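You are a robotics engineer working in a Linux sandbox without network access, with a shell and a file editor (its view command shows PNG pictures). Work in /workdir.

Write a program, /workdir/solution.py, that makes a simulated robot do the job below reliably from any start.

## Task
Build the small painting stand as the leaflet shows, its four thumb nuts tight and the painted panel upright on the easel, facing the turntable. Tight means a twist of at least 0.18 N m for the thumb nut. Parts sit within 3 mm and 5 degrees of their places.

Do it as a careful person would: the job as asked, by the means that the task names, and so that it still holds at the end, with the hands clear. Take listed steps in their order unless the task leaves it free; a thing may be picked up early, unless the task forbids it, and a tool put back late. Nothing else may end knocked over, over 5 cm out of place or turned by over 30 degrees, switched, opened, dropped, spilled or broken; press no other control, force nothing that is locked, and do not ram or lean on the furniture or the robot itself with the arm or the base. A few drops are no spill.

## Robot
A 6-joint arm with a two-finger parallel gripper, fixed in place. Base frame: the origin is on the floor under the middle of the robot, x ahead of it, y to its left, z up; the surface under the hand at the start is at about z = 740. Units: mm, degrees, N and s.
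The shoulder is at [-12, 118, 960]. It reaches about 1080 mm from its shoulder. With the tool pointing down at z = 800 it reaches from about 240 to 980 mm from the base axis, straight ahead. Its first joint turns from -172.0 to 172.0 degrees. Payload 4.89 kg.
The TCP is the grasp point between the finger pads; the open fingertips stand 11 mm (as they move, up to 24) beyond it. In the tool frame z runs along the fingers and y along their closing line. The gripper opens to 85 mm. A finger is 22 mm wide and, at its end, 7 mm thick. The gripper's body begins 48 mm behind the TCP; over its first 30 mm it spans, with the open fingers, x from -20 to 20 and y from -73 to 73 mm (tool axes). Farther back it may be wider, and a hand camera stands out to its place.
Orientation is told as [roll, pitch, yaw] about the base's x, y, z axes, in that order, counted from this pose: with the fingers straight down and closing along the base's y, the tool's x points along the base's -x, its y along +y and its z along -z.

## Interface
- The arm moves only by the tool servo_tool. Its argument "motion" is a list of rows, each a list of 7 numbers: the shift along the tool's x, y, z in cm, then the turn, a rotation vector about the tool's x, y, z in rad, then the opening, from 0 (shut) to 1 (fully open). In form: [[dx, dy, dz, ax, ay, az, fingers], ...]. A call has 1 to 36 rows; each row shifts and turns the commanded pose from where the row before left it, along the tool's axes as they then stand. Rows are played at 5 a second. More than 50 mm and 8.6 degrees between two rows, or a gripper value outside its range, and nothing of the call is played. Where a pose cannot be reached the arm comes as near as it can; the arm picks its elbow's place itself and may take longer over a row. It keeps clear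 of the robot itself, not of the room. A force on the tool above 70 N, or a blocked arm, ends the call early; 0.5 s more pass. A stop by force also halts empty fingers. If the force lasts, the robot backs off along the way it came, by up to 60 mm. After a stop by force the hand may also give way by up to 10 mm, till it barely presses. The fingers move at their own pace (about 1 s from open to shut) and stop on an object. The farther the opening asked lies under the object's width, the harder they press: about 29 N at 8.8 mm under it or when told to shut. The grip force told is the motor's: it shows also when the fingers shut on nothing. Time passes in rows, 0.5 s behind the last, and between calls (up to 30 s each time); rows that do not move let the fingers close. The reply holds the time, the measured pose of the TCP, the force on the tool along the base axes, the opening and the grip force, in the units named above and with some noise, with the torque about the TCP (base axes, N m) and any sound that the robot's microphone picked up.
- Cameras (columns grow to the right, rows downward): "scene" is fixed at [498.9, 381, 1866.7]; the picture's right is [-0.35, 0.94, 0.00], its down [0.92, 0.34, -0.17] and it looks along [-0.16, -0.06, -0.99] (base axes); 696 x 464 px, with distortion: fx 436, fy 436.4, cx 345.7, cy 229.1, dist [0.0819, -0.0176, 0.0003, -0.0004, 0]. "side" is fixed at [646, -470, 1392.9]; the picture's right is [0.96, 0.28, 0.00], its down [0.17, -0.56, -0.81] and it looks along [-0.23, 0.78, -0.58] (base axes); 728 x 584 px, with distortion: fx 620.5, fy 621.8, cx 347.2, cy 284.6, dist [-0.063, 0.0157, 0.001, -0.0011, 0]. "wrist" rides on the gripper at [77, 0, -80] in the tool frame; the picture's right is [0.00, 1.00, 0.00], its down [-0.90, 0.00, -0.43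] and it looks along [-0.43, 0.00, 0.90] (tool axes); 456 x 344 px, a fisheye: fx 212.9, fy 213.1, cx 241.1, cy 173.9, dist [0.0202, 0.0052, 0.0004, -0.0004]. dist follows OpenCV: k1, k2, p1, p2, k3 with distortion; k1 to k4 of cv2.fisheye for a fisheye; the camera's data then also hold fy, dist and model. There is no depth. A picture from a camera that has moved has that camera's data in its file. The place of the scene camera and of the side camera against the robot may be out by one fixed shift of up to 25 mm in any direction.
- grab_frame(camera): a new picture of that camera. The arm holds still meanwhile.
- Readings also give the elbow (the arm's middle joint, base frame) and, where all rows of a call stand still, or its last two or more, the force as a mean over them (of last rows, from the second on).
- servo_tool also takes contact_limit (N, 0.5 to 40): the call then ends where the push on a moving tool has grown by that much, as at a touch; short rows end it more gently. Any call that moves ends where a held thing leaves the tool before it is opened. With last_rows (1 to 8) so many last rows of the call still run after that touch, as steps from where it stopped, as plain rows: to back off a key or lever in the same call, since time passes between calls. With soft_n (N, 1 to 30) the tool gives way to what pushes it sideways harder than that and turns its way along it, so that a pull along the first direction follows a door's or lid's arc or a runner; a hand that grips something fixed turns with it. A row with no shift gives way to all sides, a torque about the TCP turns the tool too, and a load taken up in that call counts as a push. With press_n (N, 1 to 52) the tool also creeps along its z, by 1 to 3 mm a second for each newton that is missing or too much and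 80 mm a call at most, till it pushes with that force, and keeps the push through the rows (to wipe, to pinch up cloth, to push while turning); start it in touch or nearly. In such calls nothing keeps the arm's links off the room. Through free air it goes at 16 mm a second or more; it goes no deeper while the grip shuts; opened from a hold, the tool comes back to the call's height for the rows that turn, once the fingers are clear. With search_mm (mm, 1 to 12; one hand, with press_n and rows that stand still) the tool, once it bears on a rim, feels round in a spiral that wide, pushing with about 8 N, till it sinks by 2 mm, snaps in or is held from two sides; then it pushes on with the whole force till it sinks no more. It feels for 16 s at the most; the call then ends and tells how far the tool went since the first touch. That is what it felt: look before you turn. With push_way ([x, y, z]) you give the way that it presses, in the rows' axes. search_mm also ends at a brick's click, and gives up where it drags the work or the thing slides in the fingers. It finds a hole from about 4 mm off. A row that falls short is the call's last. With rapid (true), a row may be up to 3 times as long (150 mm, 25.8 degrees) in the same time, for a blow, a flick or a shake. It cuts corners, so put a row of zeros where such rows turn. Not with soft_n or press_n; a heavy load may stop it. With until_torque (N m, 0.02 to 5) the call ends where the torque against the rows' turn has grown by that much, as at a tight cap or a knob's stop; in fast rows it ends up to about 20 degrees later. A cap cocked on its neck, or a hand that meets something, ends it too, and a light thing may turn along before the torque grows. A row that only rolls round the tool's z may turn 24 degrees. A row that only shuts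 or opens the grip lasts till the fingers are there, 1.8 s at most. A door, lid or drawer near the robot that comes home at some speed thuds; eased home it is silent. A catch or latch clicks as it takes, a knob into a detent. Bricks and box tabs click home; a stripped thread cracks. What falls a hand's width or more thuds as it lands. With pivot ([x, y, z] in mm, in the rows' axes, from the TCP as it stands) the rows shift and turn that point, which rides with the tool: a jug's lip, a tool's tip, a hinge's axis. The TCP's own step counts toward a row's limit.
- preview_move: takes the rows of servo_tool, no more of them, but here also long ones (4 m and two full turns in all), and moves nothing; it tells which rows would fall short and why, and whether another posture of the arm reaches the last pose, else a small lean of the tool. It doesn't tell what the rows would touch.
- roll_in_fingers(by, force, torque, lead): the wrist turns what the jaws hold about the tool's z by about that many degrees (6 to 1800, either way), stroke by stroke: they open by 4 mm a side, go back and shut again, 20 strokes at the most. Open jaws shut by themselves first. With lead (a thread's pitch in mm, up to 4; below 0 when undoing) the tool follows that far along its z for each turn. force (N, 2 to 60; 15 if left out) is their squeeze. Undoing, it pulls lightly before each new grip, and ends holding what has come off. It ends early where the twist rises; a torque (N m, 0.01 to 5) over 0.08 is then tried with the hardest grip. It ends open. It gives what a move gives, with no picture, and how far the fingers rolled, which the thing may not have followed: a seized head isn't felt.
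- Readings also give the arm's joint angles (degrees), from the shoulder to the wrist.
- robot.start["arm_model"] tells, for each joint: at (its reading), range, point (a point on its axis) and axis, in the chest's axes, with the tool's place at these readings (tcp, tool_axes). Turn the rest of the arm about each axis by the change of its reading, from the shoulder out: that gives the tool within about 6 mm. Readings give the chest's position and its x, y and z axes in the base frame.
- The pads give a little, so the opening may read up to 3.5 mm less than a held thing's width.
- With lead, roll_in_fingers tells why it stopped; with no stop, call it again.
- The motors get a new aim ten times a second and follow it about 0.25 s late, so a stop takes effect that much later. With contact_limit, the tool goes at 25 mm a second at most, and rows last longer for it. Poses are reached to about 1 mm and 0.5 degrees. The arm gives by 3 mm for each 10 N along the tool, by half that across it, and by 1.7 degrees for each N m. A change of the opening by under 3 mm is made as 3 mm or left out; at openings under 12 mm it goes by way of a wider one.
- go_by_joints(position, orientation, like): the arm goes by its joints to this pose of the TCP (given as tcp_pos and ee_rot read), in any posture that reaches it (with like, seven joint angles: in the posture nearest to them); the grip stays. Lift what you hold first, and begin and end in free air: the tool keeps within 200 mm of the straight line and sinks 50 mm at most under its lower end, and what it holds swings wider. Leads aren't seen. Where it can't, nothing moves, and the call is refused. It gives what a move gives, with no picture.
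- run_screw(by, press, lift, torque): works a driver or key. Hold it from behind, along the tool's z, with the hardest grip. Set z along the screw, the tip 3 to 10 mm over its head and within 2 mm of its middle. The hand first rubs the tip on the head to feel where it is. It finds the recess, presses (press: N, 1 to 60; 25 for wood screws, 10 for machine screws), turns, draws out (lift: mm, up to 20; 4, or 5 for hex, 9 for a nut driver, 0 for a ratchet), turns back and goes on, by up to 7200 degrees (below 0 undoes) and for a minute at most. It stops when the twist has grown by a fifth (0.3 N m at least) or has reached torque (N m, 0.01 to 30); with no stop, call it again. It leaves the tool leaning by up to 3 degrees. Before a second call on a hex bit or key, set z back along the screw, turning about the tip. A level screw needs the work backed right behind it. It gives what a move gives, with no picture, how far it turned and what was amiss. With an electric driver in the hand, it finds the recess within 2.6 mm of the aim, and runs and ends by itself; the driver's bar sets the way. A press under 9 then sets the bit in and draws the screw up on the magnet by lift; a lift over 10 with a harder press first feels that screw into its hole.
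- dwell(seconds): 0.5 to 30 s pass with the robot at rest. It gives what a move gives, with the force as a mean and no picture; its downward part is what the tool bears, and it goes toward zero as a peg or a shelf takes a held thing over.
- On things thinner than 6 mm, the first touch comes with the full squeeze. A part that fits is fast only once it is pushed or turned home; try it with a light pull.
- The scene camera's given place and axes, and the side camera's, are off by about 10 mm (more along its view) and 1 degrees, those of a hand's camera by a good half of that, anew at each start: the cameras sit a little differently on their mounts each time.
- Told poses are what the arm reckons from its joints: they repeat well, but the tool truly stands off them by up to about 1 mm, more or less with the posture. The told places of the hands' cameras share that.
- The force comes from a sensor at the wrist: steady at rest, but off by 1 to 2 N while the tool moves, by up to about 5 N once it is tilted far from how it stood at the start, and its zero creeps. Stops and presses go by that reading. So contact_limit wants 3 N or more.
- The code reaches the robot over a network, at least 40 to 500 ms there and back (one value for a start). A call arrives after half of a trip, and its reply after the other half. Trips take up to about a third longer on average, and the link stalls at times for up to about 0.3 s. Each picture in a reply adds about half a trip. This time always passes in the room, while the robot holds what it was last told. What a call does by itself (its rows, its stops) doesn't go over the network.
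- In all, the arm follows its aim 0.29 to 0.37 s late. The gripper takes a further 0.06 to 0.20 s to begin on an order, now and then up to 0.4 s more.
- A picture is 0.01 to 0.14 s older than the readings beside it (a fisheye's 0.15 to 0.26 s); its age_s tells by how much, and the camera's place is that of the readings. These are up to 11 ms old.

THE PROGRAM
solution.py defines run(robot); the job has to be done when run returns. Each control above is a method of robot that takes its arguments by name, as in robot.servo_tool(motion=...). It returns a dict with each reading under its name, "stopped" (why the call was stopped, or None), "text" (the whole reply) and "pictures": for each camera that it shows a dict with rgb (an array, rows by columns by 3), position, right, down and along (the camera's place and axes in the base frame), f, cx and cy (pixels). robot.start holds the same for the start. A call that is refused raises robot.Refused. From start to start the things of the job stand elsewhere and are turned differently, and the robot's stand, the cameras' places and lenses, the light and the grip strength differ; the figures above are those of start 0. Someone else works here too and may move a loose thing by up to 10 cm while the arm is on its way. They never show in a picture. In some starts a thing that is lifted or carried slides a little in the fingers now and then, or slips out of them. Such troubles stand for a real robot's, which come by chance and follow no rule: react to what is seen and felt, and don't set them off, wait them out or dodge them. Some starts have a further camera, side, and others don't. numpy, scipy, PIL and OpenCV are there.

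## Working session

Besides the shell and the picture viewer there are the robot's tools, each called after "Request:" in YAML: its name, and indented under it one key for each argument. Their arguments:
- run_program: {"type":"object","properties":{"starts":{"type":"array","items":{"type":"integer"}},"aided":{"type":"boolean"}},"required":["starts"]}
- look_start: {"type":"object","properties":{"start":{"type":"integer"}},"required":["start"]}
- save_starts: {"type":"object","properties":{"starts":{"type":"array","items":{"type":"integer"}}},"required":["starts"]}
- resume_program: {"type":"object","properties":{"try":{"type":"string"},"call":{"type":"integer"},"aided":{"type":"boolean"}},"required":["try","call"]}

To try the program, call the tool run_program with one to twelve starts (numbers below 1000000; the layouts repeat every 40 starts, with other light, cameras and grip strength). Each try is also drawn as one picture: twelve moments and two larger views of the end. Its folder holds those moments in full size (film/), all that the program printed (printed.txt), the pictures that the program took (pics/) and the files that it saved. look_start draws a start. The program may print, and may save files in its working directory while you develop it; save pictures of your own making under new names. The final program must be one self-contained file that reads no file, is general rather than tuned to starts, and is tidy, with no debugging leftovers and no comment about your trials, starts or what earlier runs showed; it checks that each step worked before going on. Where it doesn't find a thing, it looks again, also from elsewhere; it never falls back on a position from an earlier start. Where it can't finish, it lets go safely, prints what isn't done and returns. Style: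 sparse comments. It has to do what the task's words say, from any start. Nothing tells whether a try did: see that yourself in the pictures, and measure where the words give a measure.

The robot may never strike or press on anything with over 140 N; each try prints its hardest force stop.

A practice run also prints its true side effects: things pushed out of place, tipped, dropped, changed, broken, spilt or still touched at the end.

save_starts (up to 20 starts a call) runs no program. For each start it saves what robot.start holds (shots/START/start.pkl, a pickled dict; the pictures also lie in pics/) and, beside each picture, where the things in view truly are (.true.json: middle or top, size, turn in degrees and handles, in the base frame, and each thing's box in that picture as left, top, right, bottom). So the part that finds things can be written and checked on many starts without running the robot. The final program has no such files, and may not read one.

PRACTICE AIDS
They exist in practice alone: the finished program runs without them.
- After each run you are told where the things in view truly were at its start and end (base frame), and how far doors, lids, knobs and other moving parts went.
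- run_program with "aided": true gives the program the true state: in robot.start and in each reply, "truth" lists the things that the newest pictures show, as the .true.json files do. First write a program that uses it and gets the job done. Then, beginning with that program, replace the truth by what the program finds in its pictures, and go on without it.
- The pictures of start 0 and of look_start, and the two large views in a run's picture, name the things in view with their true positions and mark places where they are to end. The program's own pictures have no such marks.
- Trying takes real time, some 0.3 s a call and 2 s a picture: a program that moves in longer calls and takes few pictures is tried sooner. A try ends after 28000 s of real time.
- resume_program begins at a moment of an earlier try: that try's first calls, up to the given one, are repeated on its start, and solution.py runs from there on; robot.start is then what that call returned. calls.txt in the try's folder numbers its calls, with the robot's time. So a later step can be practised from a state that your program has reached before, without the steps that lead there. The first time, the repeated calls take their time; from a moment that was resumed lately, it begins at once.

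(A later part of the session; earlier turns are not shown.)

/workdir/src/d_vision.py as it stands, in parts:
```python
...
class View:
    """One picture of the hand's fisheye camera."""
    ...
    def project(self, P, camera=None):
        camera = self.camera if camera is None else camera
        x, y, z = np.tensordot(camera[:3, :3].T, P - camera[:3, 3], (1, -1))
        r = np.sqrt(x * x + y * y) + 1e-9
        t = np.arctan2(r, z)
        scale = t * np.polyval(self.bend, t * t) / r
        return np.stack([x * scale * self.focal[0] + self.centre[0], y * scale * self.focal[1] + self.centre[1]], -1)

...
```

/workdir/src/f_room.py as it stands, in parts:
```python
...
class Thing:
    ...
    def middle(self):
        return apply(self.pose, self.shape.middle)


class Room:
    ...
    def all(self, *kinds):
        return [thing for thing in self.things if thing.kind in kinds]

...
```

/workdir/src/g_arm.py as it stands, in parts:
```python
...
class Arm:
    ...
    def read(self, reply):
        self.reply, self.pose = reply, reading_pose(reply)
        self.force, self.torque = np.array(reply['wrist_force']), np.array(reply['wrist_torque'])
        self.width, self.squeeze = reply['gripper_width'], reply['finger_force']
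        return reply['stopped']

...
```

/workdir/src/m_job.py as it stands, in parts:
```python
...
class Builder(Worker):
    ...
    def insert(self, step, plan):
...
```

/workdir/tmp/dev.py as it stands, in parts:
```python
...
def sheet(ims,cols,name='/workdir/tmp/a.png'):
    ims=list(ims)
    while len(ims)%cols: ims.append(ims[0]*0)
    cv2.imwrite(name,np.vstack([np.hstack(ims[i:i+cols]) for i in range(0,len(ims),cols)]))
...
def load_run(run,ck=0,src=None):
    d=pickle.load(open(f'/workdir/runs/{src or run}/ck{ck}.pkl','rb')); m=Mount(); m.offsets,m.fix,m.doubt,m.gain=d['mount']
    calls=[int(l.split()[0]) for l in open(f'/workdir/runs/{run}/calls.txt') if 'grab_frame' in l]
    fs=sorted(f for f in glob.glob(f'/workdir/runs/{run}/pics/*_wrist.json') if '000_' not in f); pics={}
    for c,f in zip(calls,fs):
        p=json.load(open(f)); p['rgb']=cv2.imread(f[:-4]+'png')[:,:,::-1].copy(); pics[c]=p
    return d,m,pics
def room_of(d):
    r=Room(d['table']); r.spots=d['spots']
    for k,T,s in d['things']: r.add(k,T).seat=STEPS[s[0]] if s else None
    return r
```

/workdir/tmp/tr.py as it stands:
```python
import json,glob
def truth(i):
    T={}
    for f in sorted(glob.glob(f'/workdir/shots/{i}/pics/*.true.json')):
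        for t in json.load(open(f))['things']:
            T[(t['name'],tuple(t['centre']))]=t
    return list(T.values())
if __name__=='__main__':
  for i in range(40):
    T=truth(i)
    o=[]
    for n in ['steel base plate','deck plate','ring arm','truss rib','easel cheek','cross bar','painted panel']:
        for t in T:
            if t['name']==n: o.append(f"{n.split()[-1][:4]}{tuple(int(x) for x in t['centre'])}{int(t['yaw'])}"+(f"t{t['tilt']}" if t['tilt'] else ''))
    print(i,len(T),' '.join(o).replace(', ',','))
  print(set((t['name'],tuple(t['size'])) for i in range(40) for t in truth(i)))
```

View /workdir/runs/022_start27/film.png

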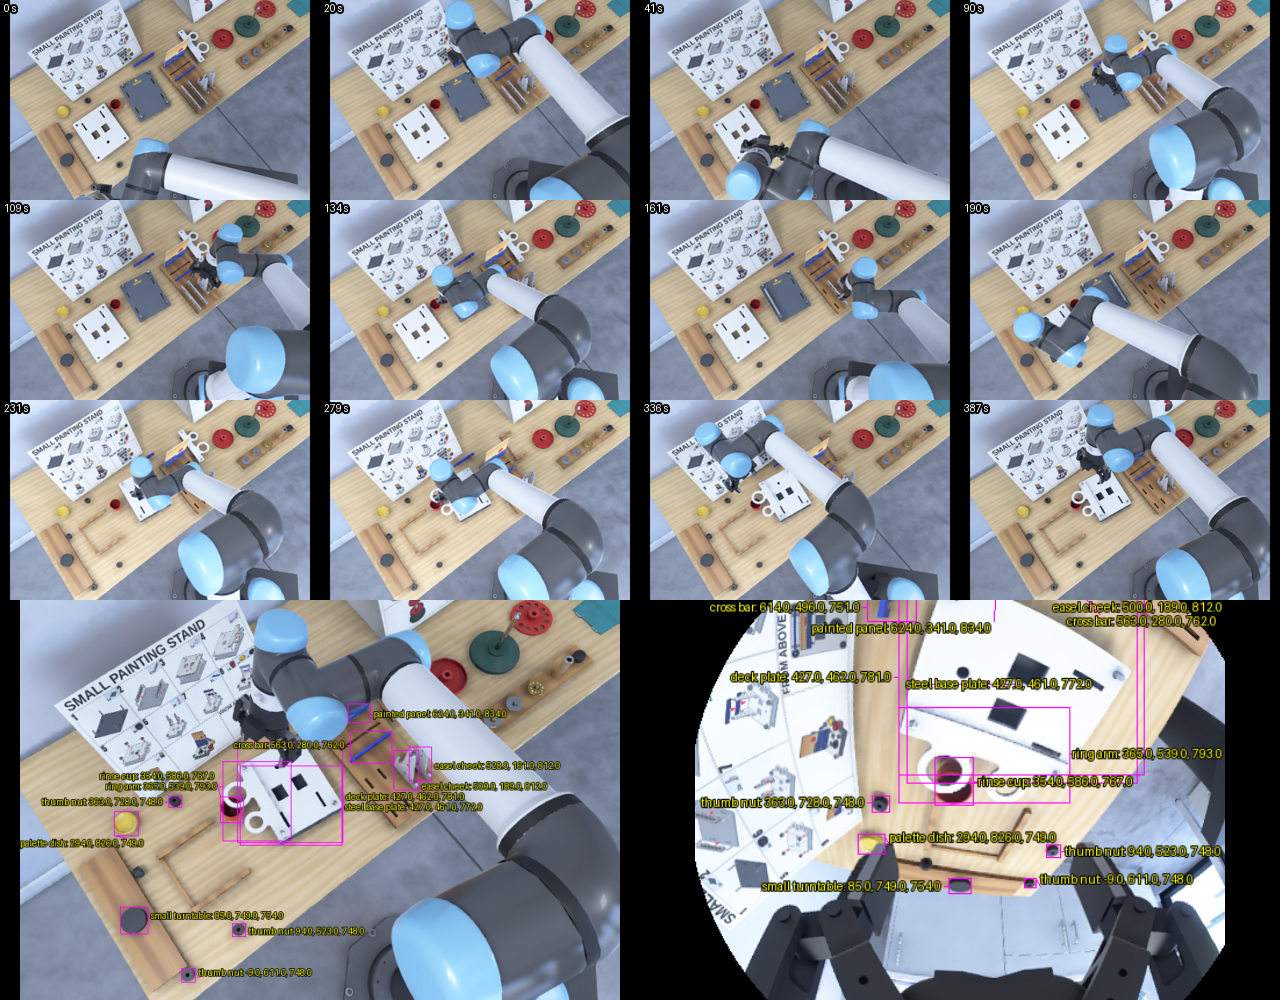

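```bash
cd /workdir && cat src/h_survey.py src/e_scan.py; python3 - <<'E'
import sys; sys.path.insert(0,'tmp')
from tr import truth
for t in truth(15):
    if 'nut' in t['name']: print(t['name'],t['centre'],t['tilt'])
E
```

```text
# ---------------------------------------------------------------- telling what stands where

STOCK = {'nut': 4, 'bar': 2, 'cup': 1, 'dish': 1, 'turntable': 1}
BLOCK_HEIGHT, BASE_HEIGHT = 14, 11
LEVEL = (8, 8, 4, 0.2, 0.2, 6)
HALF_TURN = pose(R=turn(Z, 180))
RACK_PLACES = ([('rib', pose((x, -74, 0))) for x in (-60, -20)] + [('cheek', pose((x, -68, 0))) for x in (20, 60)]
               + [('panel', pose((0, 122, -13)))])
BAR_SLOTS = [pose((0, y, -7)) for y in (42, 82)]


def best(fits):
    return max(fits, key=lambda fit: fit.score, default=None)


def fit_at(room, kind, T, views, sigma=LEVEL, reaches=(5, 3, 2, 1.5), without=()):
    return Fit(kind, T, nearest(views, apply(T, SHAPES[kind].middle), 4), sigma, reaches, room.solids(*without))


def find_flat(room, chart, kind, lift=0, sigma=LEVEL):
    """The best fit of a large level thing, tried both ways round."""
    fits = []
    for suit, T in chart.peaks(kind, UPRIGHT, room.table + lift, 2):
        for flip in (SAME, HALF_TURN):
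            fits.append(fit_at(room, kind, T @ flip, chart.views, sigma, (9, 7, 5, 3, 2, 1.5)))
            fits[-1].score += suit
    if not fits:
        raise Trouble(f'the {kind} is not to be seen')
    return best(fits)


def add_backdrop(room, chart, outward):
    """Enters the leaflets that stand on the table, and the wall behind it."""
    steps = np.arange(-250, 251, chart.cell)
    x, y = np.meshgrid(steps, steps)
    inside = (np.abs(x) < 215) & (y > -70) & (y < -45)
    band = (np.abs(x) < 245) & (y > -100) & (y < -45) & ((np.abs(x) > 226) | (y < -80))
    peaks = chart.peaks('leaflet', RESTS['leaflet'][0], room.table, 8, [np.float32(inside), np.float32(band)],
                        room.table + 5)
    fits = [fit_at(room, 'leaflet', T, chart.views, (15, 15, 0.5, 1, 1, 4), (12, 8, 5, 3, 2)) for _, T in peaks
            if angle(np.cross(Z, T[:3, 0]), outward) < 35]
    for fit in sorted(fits, key=lambda fit: -fit.score):
        if fit.score > 0.5 and all(np.linalg.norm(fit.pose[:3, 3] - other.pose[:3, 3]) > 400
                                   for other in room.all('leaflet')):
            slid = [fit_at(room, 'leaflet', fit.pose @ pose((x, 0, 0)), chart.views, (8, 1, 0.5, 0.2, 0.2, 0.2), (6,))
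                    for x in range(-120, 121, 20)]
            room.add('leaflet', best(slid).pose)
    wood = chart.grid[cv2.blur(chart.layer('wood', round(room.table))[0], (7, 7)) > 0.6]
    yaw = heading(outward) + np.arange(-15, 16)
    reach = wood @ np.array([np.cos(np.radians(yaw)), np.sin(np.radians(yaw))])
    near, far = np.percentile(reach, (0.2, 99.8), axis=0)
    k = np.argmin(far - near)
    room.add('wall', level(0, 0, room.table, yaw[k] - 90) @ pose((0, far[k] + 25, 0)))


def weigh(room, fit, *without):
    """Marks a fit down where it would float, sink into something or rest in an unusual way."""
    gap = Obstacles(room.solids(*without), room.table).gap(apply(fit.pose, SHAPES[fit.kind].P))
    fit.score -= 0.2 * ramp(abs(gap), 2, 7) * (fit.kind in STOCK) + 0.04 * ramp(fit.pose[2, 2], 1, -1)
    return fit


def find_loose(room, chart, kind, count, without=()):
    """Fits of a part in each way that it can rest, at the likeliest places; the best come first."""
    fits, shape = [], SHAPES[kind]
    for R in RESTS.get(kind, [UPRIGHT]):
        for _, T in chart.peaks(kind, R, room.table + 5, count):
            p = apply(T, shape.middle)
            T = resting(kind, T[:3, :3], *p[:2], room.floor(p, *without))
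            flips = [T] if abs(R[2, 2]) > 0.9 and shape.round else [T, pose(p) @ HALF_TURN @ pose(-p) @ T]
            fits += [fit_at(room, kind, U, chart.views, (6, 6, 5, 2, 2, 10), without=without) for U in flips]
    return sorted((weigh(room, fit, *without) for fit in fits if fit.count > 25 and fit.colour > 0.15),
                  key=lambda fit: -fit.score)


def intrudes(room, fit, *without):
    """Whether the fit would lie inside another part."""
    shape = SHAPES[fit.kind]
    P = apply(fit.pose, shape.P[::3])
    for thing in room.things:
        if thing not in without and thing.kind in RESTS:
            if shape.round and thing.shape.round:
                if np.linalg.norm(thing.middle - P.mean(0)) < 0.6 * (shape.radius + thing.shape.radius):
                    return True
            elif (thing.shape.distance(apply(inv(thing.pose), P)) < 1.5).mean() > 0.3:
                return True
    return False


def front_first(T, views):
    """Turns the base plate's pose so that its yellow FRONT mark lies towards -y."""
    patch = np.array([(x, y, 0) for x in range(-20, 21, 2) for y in range(-100, -72, 2)])[None]

    def yellow(U):
        return sum(1 - sample(view.maps['steel'], view.project(apply(U, patch))).mean()
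                   for view in nearest(views, T[:3, 3], 4))

    return max((T, T @ HALF_TURN), key=yellow)


def painted_first(T, views):
    """Turns the panel's pose so that its painted face looks towards -y."""
    face = apply(T, [(x, 0, z) for x in range(-55, 56, 10) for z in range(30, 171, 10)])
    paint = 0
    for view in views:
        seen = view.shows(face)
        if seen.any():
            blue = sample(view.maps['blue'], view.project(face[None]))[0, seen]
            paint -= (blue - 0.15).sum() * (unit(view.camera[:3, 3] - face.mean(0)) @ T[:3, 1])
    note('paint', paint)  #D
    return T if paint >= 0 else T @ HALF_TURN


def take_stock(room, views, base):
    """Calibrates the camera and enters all that the views show into the room."""
    centre = unit(base[:3, 3] * (1, 1, 0)) * 580
    deck = find_flat(room, Chart(views, centre, 640, 4.0), 'deck', BLOCK_HEIGHT)
    (base, deck), _ = calibrate(views[0].mount, [('base', base), ('deck', deck.pose)], views)
    room.table = base[2, 3] - BASE_HEIGHT
    room.add('base', front_first(levelled(base), views))
    room.add('deck', best(fit_at(room, 'deck', deck @ flip, views) for flip in (SAME, HALF_TURN)).pose)
    coarse, fine = Chart(views, centre, 720, 4.0), Chart(views, centre, 600, 2.5)
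    for kind, lift in (('board', 0), ('ring', BLOCK_HEIGHT), ('rack', 0)):
        fit = find_flat(room, coarse, kind, lift, (8, 8, 0.2, 0.05, 0.05, 6))
        note(kind, fit)  #D
        room.add(kind, fit.pose)
    for plate in room.all('deck', 'ring'):
        room.add(plate.kind + ' rest', plate.pose)
    rack = room.all('rack')[0]
    options = [[fit_at(room, kind, rack.pose @ flip @ T, views, (4, 4, 1, 1, 1, 2), (3, 2, 1.5))
                for kind, T in RACK_PLACES] for flip in (SAME, HALF_TURN)]
    k = np.argmax([sum(fit.score for fit in fits) for fits in options])
    rack.pose = rack.pose @ (HALF_TURN if k else SAME)
    for fit in options[k]:
        note(fit.kind, fit)  #D
        room.add(fit.kind, fit.pose)
    add_backdrop(room, coarse, rack.pose[:3, 1] * np.sign(rack.pose[:3, 1] @ centre))
    for kind in ('turntable', 'cup', 'dish', 'bar', 'nut'):
        fits = find_loose(room, fine, kind, 3 * STOCK[kind])
        for fit in fits:
            if len(room.all(kind)) < STOCK[kind] and fit.score > 0.2 and not intrudes(room, fit):
                note(kind, fit)  #D
                room.add(kind, fit.pose)
    bare = (coarse.layer('wood', round(room.table))[0] > 0.75).astype(np.uint8)
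    space = cv2.distanceTransform(bare, cv2.DIST_L2, 3) * coarse.cell
    room.spots = np.dstack([coarse.grid, space])[::5, ::5][space[::5, ::5] > 30]


def settle(room, fit, views, *without):
    """Refits a part that stands nearly as it would on a level floor so that it does so exactly."""
    R, middle = fit.pose[:3, :3], apply(fit.pose, SHAPES[fit.kind].middle)
    for rest in RESTS.get(fit.kind, [UPRIGHT]):
        up = R @ rest[2]
        if SHAPES[fit.kind].round and abs(rest[2, 2]) < 0.1:
            up = unit(Z - R[:, 2] * R[2, 2])
        if angle(up, Z) < 5:
            T = pose(middle, aligning(up, Z) @ R) @ pose(-SHAPES[fit.kind].middle)
            return fit_at(room, fit.kind, T, views, (3, 3, 2, 0.01, 0.01, 3), (2, 1.5), without)
    return fit


def identify(room, thing, views):
    """The best fit of a loose part in close views, whichever way up it lies."""
    kind, shape, guess = thing.kind, thing.shape, thing.pose
    fits = [fit_at(room, kind, guess, views, (5, 5, 3, 1, 1, 4), (7, 5, 3, 2, 1.5), [thing])]
    if shape.round or kind == 'bar' or fits[0].score < 0.7:
        chart = Chart(views, apply(guess, shape.middle), 130 + shape.radius, 2.0)
        fits += find_loose(room, chart, kind, 2, [thing])
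    fits = sorted((fit for fit in fits if not intrudes(room, fit, thing)), key=lambda fit: -fit.score)
    fits = [fit_at(room, kind, fit.pose, views, (5, 5, 5, 15, 15, 8), (5, 3, 3, 2, 1.5), [thing]) for fit in fits[:4]]
    return best([weigh(room, settle(room, fit, views, thing), thing) for fit in fits if fit.count > 25])


# ---------------------------------------------------------------- searching the table

UPRIGHT, INVERTED, ON_SIDE = np.eye(3), turn(X, 180), turn(X, 90)
RESTS = {'rib': [UPRIGHT, turn(Y, 90), turn(Y, -90), INVERTED], 'cheek': [turn(Y, 90), turn(Y, -90)],
         'bar': [UPRIGHT, ON_SIDE, INVERTED], 'panel': [ON_SIDE, ON_SIDE.T], 'ring': [UPRIGHT, INVERTED],
         'leaflet': [turn(X, -30)]}
RESTS.update({kind: [UPRIGHT, ON_SIDE, INVERTED] for kind in ('nut', 'cup', 'dish', 'turntable')})


def resting(kind, R, x, y, floor):
    """The pose of a part turned by R, its middle over (x, y) and its lowest point on the floor."""
    shape = SHAPES[kind]
    middle = R @ shape.middle
    return pose((x - middle[0], y - middle[1], floor - (shape.P @ R[2]).min()), R)


class Chart:
    """The views' colours, laid out on level planes round a centre."""

    def __init__(self, views, centre, reach, cell=2.0):
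        self.views, self.cell, self.layers = views, cell, {}
        steps = np.arange(-reach, reach + 1, cell)
        self.grid = np.dstack(np.meshgrid(centre[0] + steps, centre[1] + steps))

    def layer(self, colour, z):
        if (colour, z) not in self.layers:
            P = np.dstack([self.grid, np.full(self.grid.shape[:2], z)])
            total = count = 0
            for view in self.views:
                uv = view.project(P)
                seen = sample(view.clear, uv / 4)
                total, count = total + seen * sample(view.maps[colour], uv), count + seen
            self.layers[colour, z] = total / np.maximum(count, 0.5), np.minimum(2 * count, 1)
        return self.layers[colour, z]

    def stencil(self, kind, T):
        """What the part covers as seen from above, and a band round that."""
        shape = SHAPES[kind]
        half = int((shape.radius + 14) / self.cell)
        steps = np.arange(-half, half + 1) * self.cell
        heights = apply(T, shape.P)[:, 2]
        P = np.stack(np.meshgrid(steps, steps, np.linspace(heights.min() + 1, heights.max() - 1, 7)), -1)
        inside = (shape.distance(apply(inv(T), P)).min(-1) < 0.5).astype(np.uint8)
        away = cv2.distanceTransform(1 - inside, cv2.DIST_L2, 3) * self.cell
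        return inside.astype(np.float32), ((away > 4) & (away < 13)).astype(np.float32)

    def peaks(self, kind, R, floor, count, stencils=None, height=None):
        """The places and turns where the part's outline suits the colours best, as (score, pose)."""
        shape, T = SHAPES[kind], resting(kind, R, 0, 0, floor)
        value, seen = self.layer(COLOURS[kind], round(height or apply(T, shape.middle)[2]))
        stencils = stencils or self.stencil(kind, T)
        half = len(stencils[0]) // 2
        turns = 1 if shape.round and abs(R[2, 2]) > 0.9 else int(np.clip(shape.radius / 2, 8, 36)) * 2
        best, best_yaw = np.zeros_like(value), np.zeros_like(value)
        for yaw in np.arange(turns) * 360 / turns:
            spin = cv2.getRotationMatrix2D((half, half), -yaw, 1)
            inside, band = (cv2.warpAffine(s, spin, s.shape) for s in stencils)
            kernel = inside / inside.sum() - band / band.sum()
            score = cv2.filter2D(value - 0.5 * seen, -1, kernel, borderType=cv2.BORDER_CONSTANT)
            best_yaw[score > best] = yaw
            best = np.maximum(best, score)
        found = []
        for _ in range(count):
            row, column = np.unravel_index(np.argmax(best), best.shape)
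            if best[row, column] < 0.18:
                break
            found.append((best[row, column], level(*self.grid[row, column], 0, best_yaw[row, column]) @ T))
            cv2.circle(best, (int(column), int(row)), int(max(16, shape.radius / 3) / self.cell), 0, -1)
        return found
thumb nut [356.0, 171.0, 748.0] 0
thumb nut [644.0, 359.0, 748.0] 0
thumb nut [286.0, 479.0, 753.0] 90
```

```bash
cd /workdir && cat > tmp/t20.py <<'E'
exec(open('/workdir/tmp/dev.py').read())
d,m,pics=load_run('022_start15',7)
r=room_of(d)
cs=sorted(pics); print(cs)
ims=[]
for c in [c for c in cs if c>228][:2]+cs[1:9]:
    v=View(pics[c],m,85)
    im=v.rgb[:,:,::-1].copy()
    for t in r.all('nut'):
        uv=v.project(t.middle[None])[0]; cv2.circle(im,tuple(int(x) for x in uv),12,(0,0,255),1)
    ims.append(im)
sheet(ims[:9],3)
E
python3 tmp/t20.py
```

```text
[1, 4, 6, 8, 10, 12, 14, 16, 18, 20, 23, 25, 27, 29, 31, 33, 35, 37, 39, 42, 51, 56, 61, 63, 66, 75, 81, 86, 88, 91, 100, 105, 110, 112, 115, 124, 129, 134, 136, 139, 148, 153, 158, 160, 162, 164, 167, 176, 184, 186, 189, 198, 203, 208, 210, 213, 222, 227, 232, 234, 238, 240, 244, 246, 250, 252, 256, 258]
```

View /workdir/tmp/a.png

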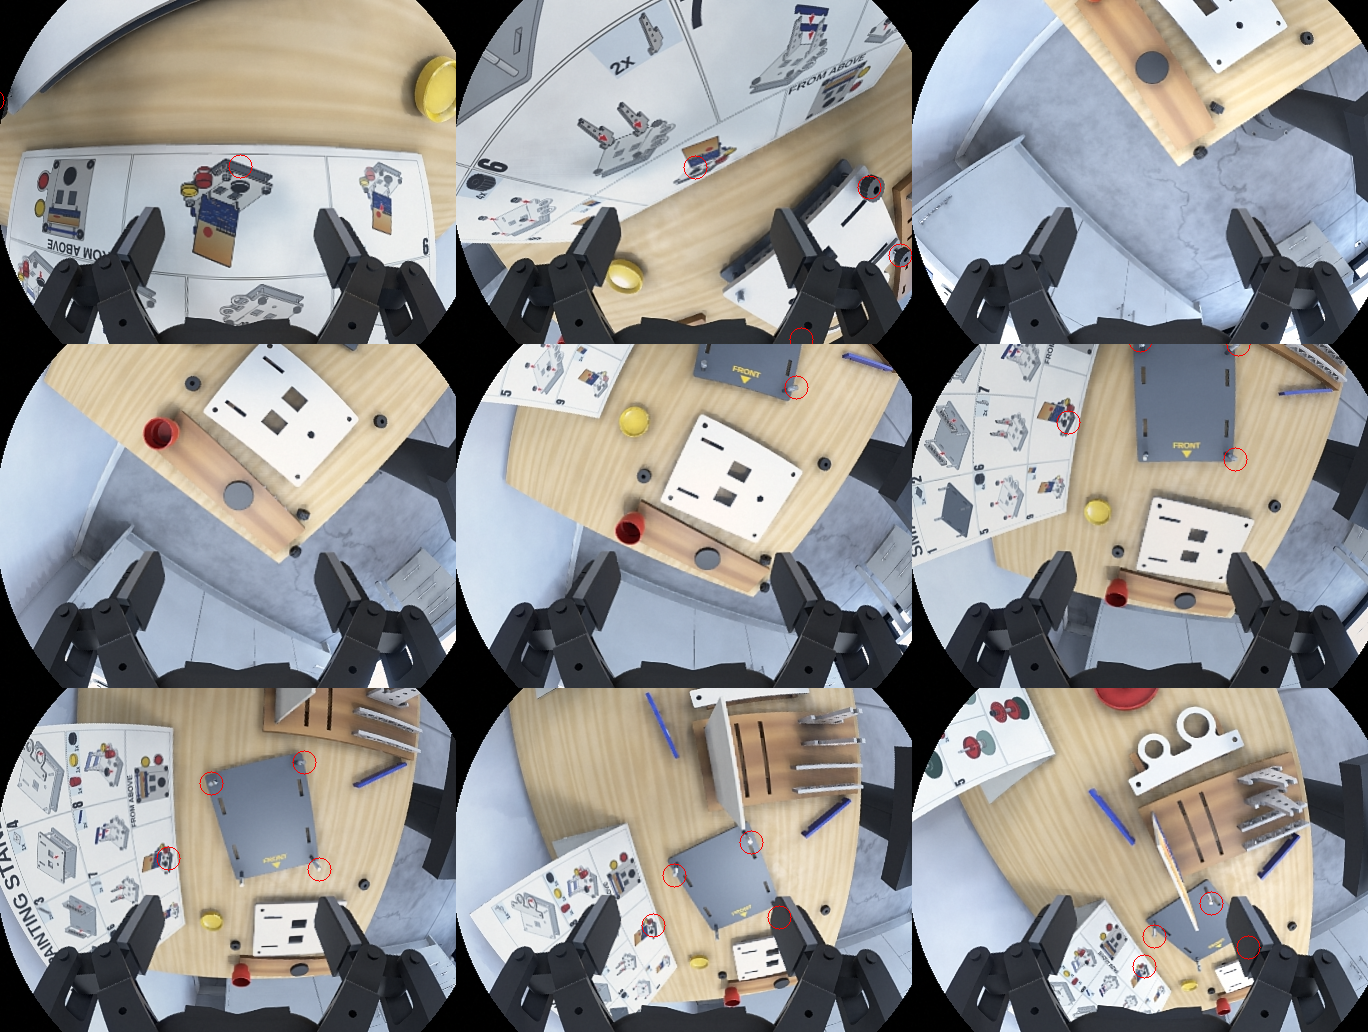

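```bash
cd /workdir && cat src/d_vision.py
```

```text
# ---------------------------------------------------------------- pictures

WOOD = np.array([215.0, 195.0, 155.0])
COLOURS = {'base': 'steel', 'deck': 'pale', 'ring': 'pale', 'rib': 'metal', 'cheek': 'metal', 'bar': 'blue',
           'panel': 'paint', 'nut': 'dark', 'turntable': 'dark', 'cup': 'red', 'dish': 'yellow', 'rack': 'brown',
           'board': 'brown', 'leaflet': 'pale'}


def ramp(value, low, high):
    return np.clip((value - low) / (high - low), 0, 1)


def wood_gain(rgb):
    """Per-channel gain that brings the table top to its usual colour, or None if little of it shows."""
    r, g, b = rgb[::2, ::2].reshape(-1, 3).T.astype(float) + 1
    wood = (g / r > 0.84) & (g / r < 1.01) & (b / g > 0.6) & (b / g < 0.93) & (g > 90) & (r < 254)
    return WOOD / np.median(np.c_[r, g, b][wood], axis=0) if wood.sum() > 600 else None


def colour_maps(rgb, gain):
    """How well each pixel fits each of the kit's colours, from 0 to 1."""
    r, g, b = np.moveaxis(cv2.GaussianBlur(rgb.astype(np.float32), (0, 0), 0.6) * gain + 4, -1, 0)
    burnt = ramp(rgb.min(-1).astype(np.float32), 235, 250)
    top, cool = np.maximum(np.maximum(r, g), b), b / r
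    grey = ramp(cool, 0.82, 0.96) * ramp(cool, 1.75, 1.5)
    maps = {'blue': ramp(b / np.maximum(r, g), 1.35, 1.8) * ramp(b, 45, 70),
            'red': ramp(r / g, 1.45, 1.9) * ramp(b / g, 0.6, 0.8),
            'yellow': ramp(g / b, 1.45, 1.9) * ramp(g / r, 0.7, 0.8) * ramp(g, 90, 130),
            'dark': ramp(top, 205, 150) * np.maximum(grey, ramp(top, 135, 95) * ramp(cool, 0.7, 0.88) * (cool < 1)),
            'steel': ramp(cool, 0.95, 1.1) * ramp(cool, 1.8, 1.55) * ramp(g, 205, 170) * ramp(g, 45, 65),
            'pale': np.maximum(grey * ramp(g, 145, 180), burnt),
            'metal': np.maximum(grey * ramp(g, 70, 100), burnt),
            'brown': ramp(g / r, 0.88, 0.84) * ramp(g / r, 0.55, 0.62) * ramp(b / g, 0.95, 0.88)}
    maps['paint'] = np.maximum.reduce([maps['blue'], maps['yellow'], maps['pale']])
    maps['wood'] = ramp(cool, 0.92, 0.84) * ramp(g / r, 0.83, 0.87) * ramp(g / b, 1.6, 1.45) * ramp(g, 80, 110)
    return {name: m.astype(np.float32) for name, m in maps.items()}


def sample(image, uv):
    uv = uv.astype(np.float32)
    return cv2.remap(image, uv[..., 0], uv[..., 1], cv2.INTER_LINEAR, borderMode=cv2.BORDER_REPLICATE)


class Mount:
    """The hand camera's errors: its told place against the arm's readings, its seat on the hand, its colours."""

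    def __init__(self):
        self.offsets, self.fix, self.doubt, self.gain = [], np.eye(4), 9.0, np.ones(3)


def camera_pose(picture):
    u, _, v = np.linalg.svd(np.array([picture[k] for k in ('right', 'down', 'along')], float).T)
    return pose(picture['position'], u @ v)


class View:
    """One picture of the hand's fisheye camera."""

    def __init__(self, picture, mount, opening):
        self.mount, self.fingers, self.rgb = mount, finger_boxes(opening), picture['rgb']
        self.told = shifted(camera_pose(picture), -np.median(mount.offsets, axis=0))
        self.tool = self.told @ inv(CAMERA)
        self.focal, self.centre = np.array([picture['f'], picture['fy']]), np.array([picture['cx'], picture['cy']])
        self.bend = np.r_[np.array(picture['dist'], float)[::-1], 1]
        gain = wood_gain(self.rgb)
        if gain is not None:
            mount.gain = gain
        self.maps = colour_maps(self.rgb, mount.gain)
        self.light = cv2.GaussianBlur((self.rgb.astype(np.float32) / 255) ** 2.2, (0, 0), 0.5)

    @property
    def camera(self):
        return self.told @ self.mount.fix

    def project(self, P, camera=None):
        camera = self.camera if camera is None else camera
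        x, y, z = np.tensordot(camera[:3, :3].T, P - camera[:3, 3], (1, -1))
        r = np.sqrt(x * x + y * y) + 1e-9
        t = np.arctan2(r, z)
        scale = t * np.polyval(self.bend, t * t) / r
        return np.stack([x * scale * self.focal[0] + self.centre[0], y * scale * self.focal[1] + self.centre[1]], -1)

    def ray(self, uv):
        m = (uv - self.centre) / self.focal
        r = t = np.linalg.norm(m, axis=-1, keepdims=True) + 1e-9
        for _ in range(6):
            t = r / np.polyval(self.bend, t * t)
        return np.concatenate([m / r * np.sin(t), np.cos(t)], -1) @ self.camera[:3, :3].T

    def shows(self, P, others=()):
        """Which points lie in the picture and aren't behind the fingers or the other (shape, pose) things."""
        uv, eye = self.project(P), self.camera[:3, 3]
        height, width = self.rgb.shape[:2]
        seen = ((uv > 3).all(1) & (uv[:, 0] < width - 4) & (uv[:, 1] < height - 4)
                & (np.linalg.norm(uv - self.centre, axis=1) < 1.08 * self.focal[0]))
        if not seen.any():
            return seen
        local, lens = apply(inv(self.tool), P), apply(inv(self.tool), eye)
        behind = seen & (local[:, 0] - lens[0] < (20 - lens[0]) / (35 - lens[2]) * (local[:, 2] - lens[2]))
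        if behind.any():
            low, high = self.fingers[:, 0] - self.mount.doubt, self.fingers[:, 1] + self.mount.doubt
            start, end = ray_span(local[behind, None], lens - local[behind, None], low, high)
            seen[behind] = ~(end > start).any(1)
        middle = P.mean(0)
        ray, spread = middle - eye, np.linalg.norm(P - middle, axis=1).max()
        for shape, T in others:
            offset = T[:3, :3] @ shape.middle + T[:3, 3] - eye
            offset -= ray * min(1, max(0, offset @ ray / (ray @ ray)))
            if offset @ offset < (spread + shape.radius) ** 2 and seen.any():
                seen[seen] = ~shape.hides(apply(inv(T), P[seen]), apply(inv(T), eye))
        return seen

    def clear(self):
        """Where the picture shows the room and not the hand, at a quarter of its size."""
        height, width = self.rgb.shape[:2]
        uv = np.dstack(np.meshgrid(np.arange(0, width + 3, 4.0), np.arange(0, height + 3, 4.0)))
        P = self.camera[:3, 3] + 400 * self.ray(uv)
        return self.shows(P.reshape(-1, 3)).reshape(uv.shape[:2]).astype(np.float32)

    def match(self, kind, T, reach, others=()):
        """Looks across each visible edge of the model for the edge in the picture, up to reach pixels away."""
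        shape, rough = SHAPES[kind], reach > 3
        P, along, out = shape.edges(apply(inv(T), self.camera[:3, 3]))
        seen = self.shows(apply(T, P), [(shape, T), *others])
        P, along, out = P[seen], along[seen], out[seen]
        if not len(P):
            return Matches(self, P, *np.zeros((2, 0, 2)), *np.zeros((3, 0)))
        uv, ahead, aside, below = self.project(apply(T, [P, P + 0.1 * along, P + 0.1 * out, shape.far_edge(P)]))
        t = unit(ahead - uv)
        n = t[:, ::-1] * (-1, 1)
        n *= np.where(((aside - uv) * n).sum(1) < 0, -1, 1)[:, None]
        s = np.arange(-reach - 3, reach + 3.1, 0.5)
        line = uv[:, None] + s[:, None] * n[:, None]
        own = sample(self.maps[COLOURS[kind]], line)
        s = s[5:-5]
        step = (own[:, :-10] + own[:, 2:-8] + own[:, 3:-7] - own[:, 7:-3] - own[:, 8:-2] - own[:, 10:]) / 3
        if rough:
            strength = contrast = np.maximum(step, 0)
            rank = strength
        else:
            light = sum(sample(self.light, line + k * t[:, None]) for k in (-0.8, 0, 0.8))
            strength = np.linalg.norm(light[:, 6:-4] - light[:, 4:-6], axis=2)
            contrast = 2.5 * strength / (np.linalg.norm(light[:, 5:-5], axis=2) + 0.15)
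            rank = np.sqrt(contrast) * (0.4 + np.clip(step, -0.3, 1))
            side_face = ((below - uv) * n).sum(1, keepdims=True)
            rank[(side_face > 1) & (s > np.maximum(0.55 * side_face, 1))] = 0
        peak = np.zeros_like(rank, bool)
        peak[:, 1:-1] = (strength[:, 1:-1] >= strength[:, 2:]) & (strength[:, 1:-1] > strength[:, :-2])
        k = np.argmax(peak * rank * np.exp(-0.5 * (s / (1.2 * reach)) ** 2), axis=1).clip(1, len(s) - 2)
        i = np.arange(len(k))
        a, b, c = strength[i, k - 1], strength[i, k], strength[i, k + 1]
        off = s[k] + 0.5 * np.clip(0.5 * (a - c) / np.minimum(a - 2 * b + c, -1e-6), -1, 1)
        weight = (peak & (rank > 0))[i, k] * ramp(contrast[i, k], 0.12, 0.5)
        return Matches(self, P, uv + off[:, None] * n, n, weight, off, step[:, len(s) // 2])


class Matches:
    def __init__(self, view, P, uv, normal, weight, off, step):
        self.view, self.P, self.uv, self.normal = view, P, uv, normal
        self.weight, self.off, self.step = weight, off, step

    def errors(self, T, camera=None):
        return ((self.view.project(apply(T, self.P), camera) - self.uv) * self.normal).sum(-1)


def nudged(x):
    return x + 1e-3 * np.eye(len(x) + 1, len(x), -1)


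def descend(errors, weight, x, sigma, scale):
    """A robust Gauss-Newton step from the errors at nudged(x); x is held towards zero with the spread sigma."""
    hold = 1 / np.maximum(np.asarray(sigma, float), 1e-3) ** 2
    J, step = (errors[1:] - errors[0]).T / 1e-3, np.zeros(len(x))
    for _ in range(4):
        w = weight / (1 + ((errors[0] + J @ step) / scale) ** 2) / max(0.6, 1.5 * scale) ** 2
        step = -np.linalg.solve(J.T @ (J * w[:, None]) + np.diag(hold), J.T @ (w * errors[0]) + hold * x)
    return x + step


def agreement(matches):
    """The share of the model's edges that the pictures bear out, by sharp edges and by colour."""
    count = sum(len(m.P) for m in matches)
    if count < 8:
        return 0.0, 0.0
    return (sum((np.sqrt(m.weight) * ramp(np.abs(m.off), 1.3, 0.6)).sum() for m in matches) / count,
            sum(m.step.sum() for m in matches) / count)


class Fit:
    """Moves a model until its edges lie on those in the views; sigma is its freedom in the frame about."""

    def __init__(self, kind, T, views, sigma, reaches=(3, 2, 1.5), others=(), about=None):
        about = pose(apply(T, SHAPES[kind].middle)) if about is None else about
        rest, x = inv(about) @ T, np.zeros(6)

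        def placed(v):
            return about @ from_twist(v) @ rest

        for reach in reaches if views else ():
            matches = [view.match(kind, placed(x), reach, others) for view in views]
            poses = np.array([placed(v) for v in nudged(x)])
            x = descend(np.hstack([m.errors(poses) for m in matches]), np.hstack([m.weight for m in matches]), x,
                        sigma, reach / 4)
        self.kind, self.pose, self.change = kind, placed(x), x
        self.matches = [view.match(kind, self.pose, 1.5, others) for view in views]
        self.count = sum(len(m.P) for m in self.matches)
        self.edge, self.colour = agreement(self.matches)
        self.score = (self.edge + self.colour) / 2


def nearest(views, p, count):
    shown = [view for view in views if view.shows(p + 20 * np.r_[np.eye(3), -np.eye(3)]).any()]
    return sorted(shown, key=lambda view: np.linalg.norm(view.camera[:3, 3] - p))[:count]


def calibrate(mount, bodies, views):
    """Finds the camera's true place on the hand from level (kind, pose) bodies; returns their poses."""
    free = np.array([30, 30, 30, 0, 0, 10.0])

    def unpack(v):
        return from_twist(v[:6]), [T @ from_twist(v[6 * k + 6:6 * k + 12]) for k, (_, T) in enumerate(bodies)]

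    def errors(v):
        fix, poses = unpack(v)
        return np.concatenate([m.errors(poses[k], m.view.told @ fix) for k, m in matches])

    x, sigma = np.zeros(6 + 6 * len(bodies)), np.r_[[8] * 3, [0.8] * 3, np.tile(free, len(bodies))]
    matches = []
    for k, (kind, T) in enumerate(bodies):
        for view in nearest(views, T[:3, 3], 11 if kind == 'base' else 8):
            fit = Fit(kind, T, [view], (15, 15, 15, 1.5, 1.5, 5), (12, 8, 5, 3, 2))
            if fit.edge > 0.6:
                matches.append((k, fit.matches[0]))
    for scale, reach in ((5, 0), (2, 0), (0.7, 0), (0.5, 2.5), (0.4, 1.5)):
        if reach:
            mount.fix, poses = unpack(x)
            mount.doubt = 2.0
            matches = [(k, m.view.match(bodies[k][0], poses[k], reach)) for k, m in matches]
        x = descend(np.array([errors(v) for v in nudged(x)]), np.hstack([m.weight for _, m in matches]), x, sigma,
                    scale)
    mount.fix, poses = unpack(x)
    return poses, agreement([m for _, m in matches])[0]
```

```bash
cd /workdir && cat src/a_geom.py src/a_zdebug.py; ls runs | tr '\n' ' '
```

```text
"""Builds the small painting stand: finds each part with the hand camera, fits it and checks it."""
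import collections
import functools
import itertools

import cv2
import numpy as np
from scipy.spatial.transform import Rotation

cv2.setNumThreads(1)
X, Y, Z = np.eye(3)
SAME = np.eye(4)


# ---------------------------------------------------------------- geometry

def unit(v):
    return v / (np.linalg.norm(v, axis=-1, keepdims=True) + 1e-12)


def turn(axis, degrees):
    return cv2.Rodrigues(np.asarray(axis, float) * np.radians(degrees))[0]


def pose(p=(0, 0, 0), R=None):
    T = SAME.copy()
    T[:3, 3] = p
    if R is not None:
        T[:3, :3] = R
    return T


def level(x, y, z, yaw=0.0):
    return pose((x, y, z), turn(Z, yaw))


def inv(T):
    return pose(-T[:3, :3].T @ T[:3, 3], T[:3, :3].T)


def apply(T, P):
    return np.asarray(P, float) @ T[..., :3, :3].swapaxes(-1, -2) + (T[:, None, :3, 3] if T.ndim > 2 else T[:3, 3])


def shifted(T, d):
    return pose(T[:3, 3] + d, T[:3, :3])


def from_twist(v):
    return pose(v[:3], turn(v[3:6], 1))


def to_twist(T):
    return np.r_[T[:3, 3], Rotation.from_matrix(T[:3, :3]).as_rotvec(degrees=True)]


def between(A, B, s):
    return A @ from_twist(to_twist(inv(A) @ B) * s)


def angle(a, b):
    return np.degrees(np.arccos(np.clip(unit(a) @ unit(b), -1, 1)))


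def wrap(degrees):
    return (degrees + 180) % 360 - 180


def heading(v):
    return np.degrees(np.arctan2(v[1], v[0]))


def aligning(a, b):
    """The smallest rotation that takes direction a to direction b."""
    axis = np.cross(a, b)
    if np.linalg.norm(axis) < 1e-6:
        axis = np.cross(a, X if abs(a[0]) < 0.9 else Y)
    return turn(unit(axis), angle(a, b))


def levelled(T):
    return pose(T[:3, 3], aligning(T[:3, 2], Z) @ T[:3, :3])


def rectangle(x, y, hx, hy):
    return [(x - hx, y - hy), (x + hx, y - hy), (x + hx, y + hy), (x - hx, y + hy)]


def arc(x, y, r, start=0, end=360):
    count = int(abs(end - start) / 360 * max(16, 2 * r)) + 1
    a = np.radians(np.linspace(start, end, count, endpoint=abs(end - start) < 360))
    return list(zip(x + r * np.cos(a), y + r * np.sin(a)))


def rounded(hx, hy, r):
    return (arc(hx - r, hy - r, r, 0, 90) + arc(r - hx, hy - r, r, 90, 180)
            + arc(r - hx, r - hy, r, 180, 270) + arc(hx - r, r - hy, r, 270, 360))


def ray_span(origins, rays, low, high):
    """Where rays enter and leave a box, as fractions of their length."""
    safe = np.where(np.abs(rays) < 1e-9, 1e-9, rays)
    a, b = (low - origins) / safe, (high - origins) / safe
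    enter, leave = np.moveaxis(np.minimum(a, b), -1, 0), np.moveaxis(np.maximum(a, b), -1, 0)
    return functools.reduce(np.maximum, enter, 0), functools.reduce(np.minimum, leave, 1)


# ---------------------------------------------------------------- solids

class Section:
    """Signed distance to a flat outline with holes."""

    def __init__(self, loops):
        outline = np.array(loops[0], float)
        self.cell = max(0.25, np.ptp(outline, axis=0).max() / 600)
        self.low, self.high = outline.min(0) - 12, outline.max(0) + 12
        mask = np.zeros(((self.high - self.low) / self.cell).astype(int)[::-1] + 2, np.uint8)
        cv2.fillPoly(mask, [np.round((np.array(l) - self.low) / self.cell).astype(np.int32) for l in loops], 1)
        self.grid = self.cell * (cv2.distanceTransform(1 - mask, cv2.DIST_L2, 5)
                                 - cv2.distanceTransform(mask, cv2.DIST_L2, 5) + mask)

    def distance(self, q):
        near = np.clip(q, self.low, self.high)
        i = np.round((near - self.low) / self.cell).astype(int)
        return self.grid[i[..., 1], i[..., 0]] + np.linalg.norm(q - near, axis=-1)


class Solid:
    """Edges carry a point, a tangent and the normals of the two faces that meet there."""
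    round = False
    face_edges = False

    def finish(self, P, T, A, B):
        self.P, self.T, self.A, self.B = (np.vstack(v) for v in (P, T, A, B))
        self.low, self.high = self.P.min(0) - 0.2, self.P.max(0) + 0.2
        self.middle = (self.low + self.high) / 2
        self.radius = np.linalg.norm(self.P - self.middle, axis=1).max()

    def edges(self, eye, outline=False):
        """Edge points facing the eye, their tangents and the way out of the solid."""
        a, b = (((eye - self.P) * N).sum(1) > 0 for N in (self.A, self.B))
        keep = a & self.main if self.face_edges and not outline else a != b
        return self.P[keep], self.T[keep], np.where(a[:, None], self.B, self.A)[keep]

    def far_edge(self, P):
        """The edge across the side face from a flat plate's top edge; the two are easily mistaken."""
        return P - 2 * (P @ self.axes[2] - self.mid)[:, None] * self.axes[2] if self.face_edges else P

    def hides(self, P, eye):
        rays = eye - P
        start, end = ray_span(P, rays, self.low, self.high)
        hit = end > start
        if not hit.any():
            return hit
        s = start[hit, None] + (end - start)[hit, None] * np.arange(0.02, 1, 0.04)
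        hit[hit] = (self.distance(P[hit, None] + s[..., None] * rays[hit, None]) < -0.4).any(1)
        return hit


class Plate(Solid):
    """An outline with holes, drawn out from w0 to w1; axes names where its u, v and w point."""

    def __init__(self, loops, w0, w1, axes=(X, Y, Z), face_edges=False, step=2.5):
        self.section, self.axes = Section(loops), np.array(axes)
        self.mid, self.half, self.face_edges = (w0 + w1) / 2, (w1 - w0) / 2, face_edges
        P, T, A, B, main = [], [], [], [], []

        def add(points, t, a, b, on_face):
            for store, v in zip((P, T, A, B), (points, t, a, b)):
                store.append(np.broadcast_to(v, points.shape) @ self.axes)
            main.extend([on_face] * len(points))

        for k, loop in enumerate(loops):
            loop = np.array(loop, float)
            if (cv2.contourArea(loop.astype(np.float32), True) > 0) != (k == 0):
                loop = loop[::-1]
            loop = np.c_[loop, np.zeros(len(loop))]
            sides = np.roll(loop, -1, 0) - loop
            normals = np.cross(unit(sides), Z)
            for i, (p, side) in enumerate(zip(loop, sides)):
                count = max(1, round(np.linalg.norm(side) / step))
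                line = p + side * (np.arange(count)[:, None] + 0.5) / count
                add(line + w1 * Z, unit(side), Z, normals[i], True)
                add(line + w0 * Z, unit(side), -Z, normals[i], True)
                if np.cross(normals[i - 1], normals[i])[2] > 0.5:
                    across = np.linspace(w0, w1, max(7, int((w1 - w0) / step)))[1:-1, None]
                    add(p + across * Z, Z, normals[i - 1], normals[i], False)
        self.main = np.array(main)
        self.finish(P, T, A, B)

    def distance(self, P):
        q = P @ self.axes.T
        a, b = self.section.distance(q[..., :2]), np.abs(q[..., 2] - self.mid) - self.half
        return np.minimum(np.maximum(a, b), 0) + np.hypot(np.maximum(a, 0), np.maximum(b, 0))


class Turned(Solid):
    """A profile of (radius, height) points, counter-clockwise, turned about z."""
    round = True

    def __init__(self, profile):
        self.section = Section([[(r or -9, z) for r, z in profile]])
        self.profile = np.array(profile, float)
        sides = unit(np.roll(self.profile, -1, 0) - self.profile)
        self.normals = np.c_[sides[:, 1], -sides[:, 0]]
        P, T, A, B = [], [], [], []
        for (r, z), n, m in zip(self.profile, np.roll(self.normals, 1, 0), self.normals):
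            if r > 0 and n[0] * m[1] - n[1] * m[0] > 0.1:
                out = np.array([(x, y, 0) for x, y in arc(0, 0, 3 * r)]) / (3 * r)
                out = out[::1 if r < 14 else 2]
                P.append(r * out + z * Z)
                T.append(np.cross(Z, out))
                A.append(n[0] * out + n[1] * Z)
                B.append(m[0] * out + m[1] * Z)
        self.finish(P, T, A, B)

    def edges(self, eye, outline=False):
        found = [super().edges(eye)]
        reach, way = np.hypot(*eye[:2]) + 1e-9, np.arctan2(eye[1], eye[0])
        for p, q, n in zip(self.profile, np.roll(self.profile, -1, 0), self.normals):
            cos = (p[0] * n[0] - (eye[2] - p[1]) * n[1]) / (reach * n[0]) if n[0] > 0.3 else 1
            if abs(cos) < 1:
                count = max(1, int(np.linalg.norm(q - p) / 2))
                line = p + (q - p) * (np.arange(count)[:, None] + 0.5) / count
                for a in way + np.arccos(cos) * np.array([1, -1]):
                    frame = np.array([(np.cos(a), np.sin(a), 0), Z])
                    found.append([line @ frame] + [np.tile(v @ frame, (count, 1)) for v in (unit(q - p), n)])
        return [np.vstack(v) for v in zip(*found)]

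    def distance(self, P):
        return self.section.distance(np.stack([np.hypot(P[..., 0], P[..., 1]), P[..., 2]], -1))


def block(hx, hy, z0, z1, x=0, y=0):
    return Plate([rectangle(x, y, hx, hy)], z0, z1, face_edges=True, step=5)
import time  #D
np.set_printoptions(suppress=True, precision=1, linewidth=200)  #D
CLOCK = [0.0, 0]  #D
def P6(T): return np.r_[T[:3, 3], Rotation.from_matrix(T[:3, :3]).as_euler('xyz', degrees=True)].round(1)  #D
def show(v):  #D
    if hasattr(v, 'matches'): return f'<{P6(v.pose)} d{v.change.round(1)} e{v.edge:.2f} c{v.colour:.2f} s{v.score:.2f} n{v.count}>'  #D
    if isinstance(v, np.ndarray) and v.shape == (4, 4): return str(P6(v))  #D
    return f'{v:.2f}' if isinstance(v, float) else ' '.join(str(v).split())  #D
def note(*a):  #D
    with open('log.txt', 'a') as f: f.write(f'{CLOCK[1]:3d} {CLOCK[0]:5.0f} ' + ' '.join(' '.join(show(v).split()) for v in a) + '\n')  #D
def said(r): return ' '.join(l for l in r['text'].split('\n') if not l.startswith(('time','tcp_','ee_','wrist_','gripper_','finger_','joint','elbow','chest','mean f')))[:330]  #D
003_start0 004_start0 005_start0 006_start0 007_start0 008_start0 009_start0 010_start0 010_start15 010_start27 011_start0 011_start15 012_start0 013_start0 014_start1 014_start15 014_start21 014_start22 014_start27 014_start3 014_start33 014_start35 014_start6 014_start8 015_start1 015_start15 015_start21 015_start22 015_start3 015_start35 015_start6 015_start8 016_start1 016_start15 016_start21 017_start21 018_start1 018_start21 019_start15 019_start21 020_start15 020_start21 021_start1 021_start15 021_start21 022_start0 022_start15 022_start21 022_start27 
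```

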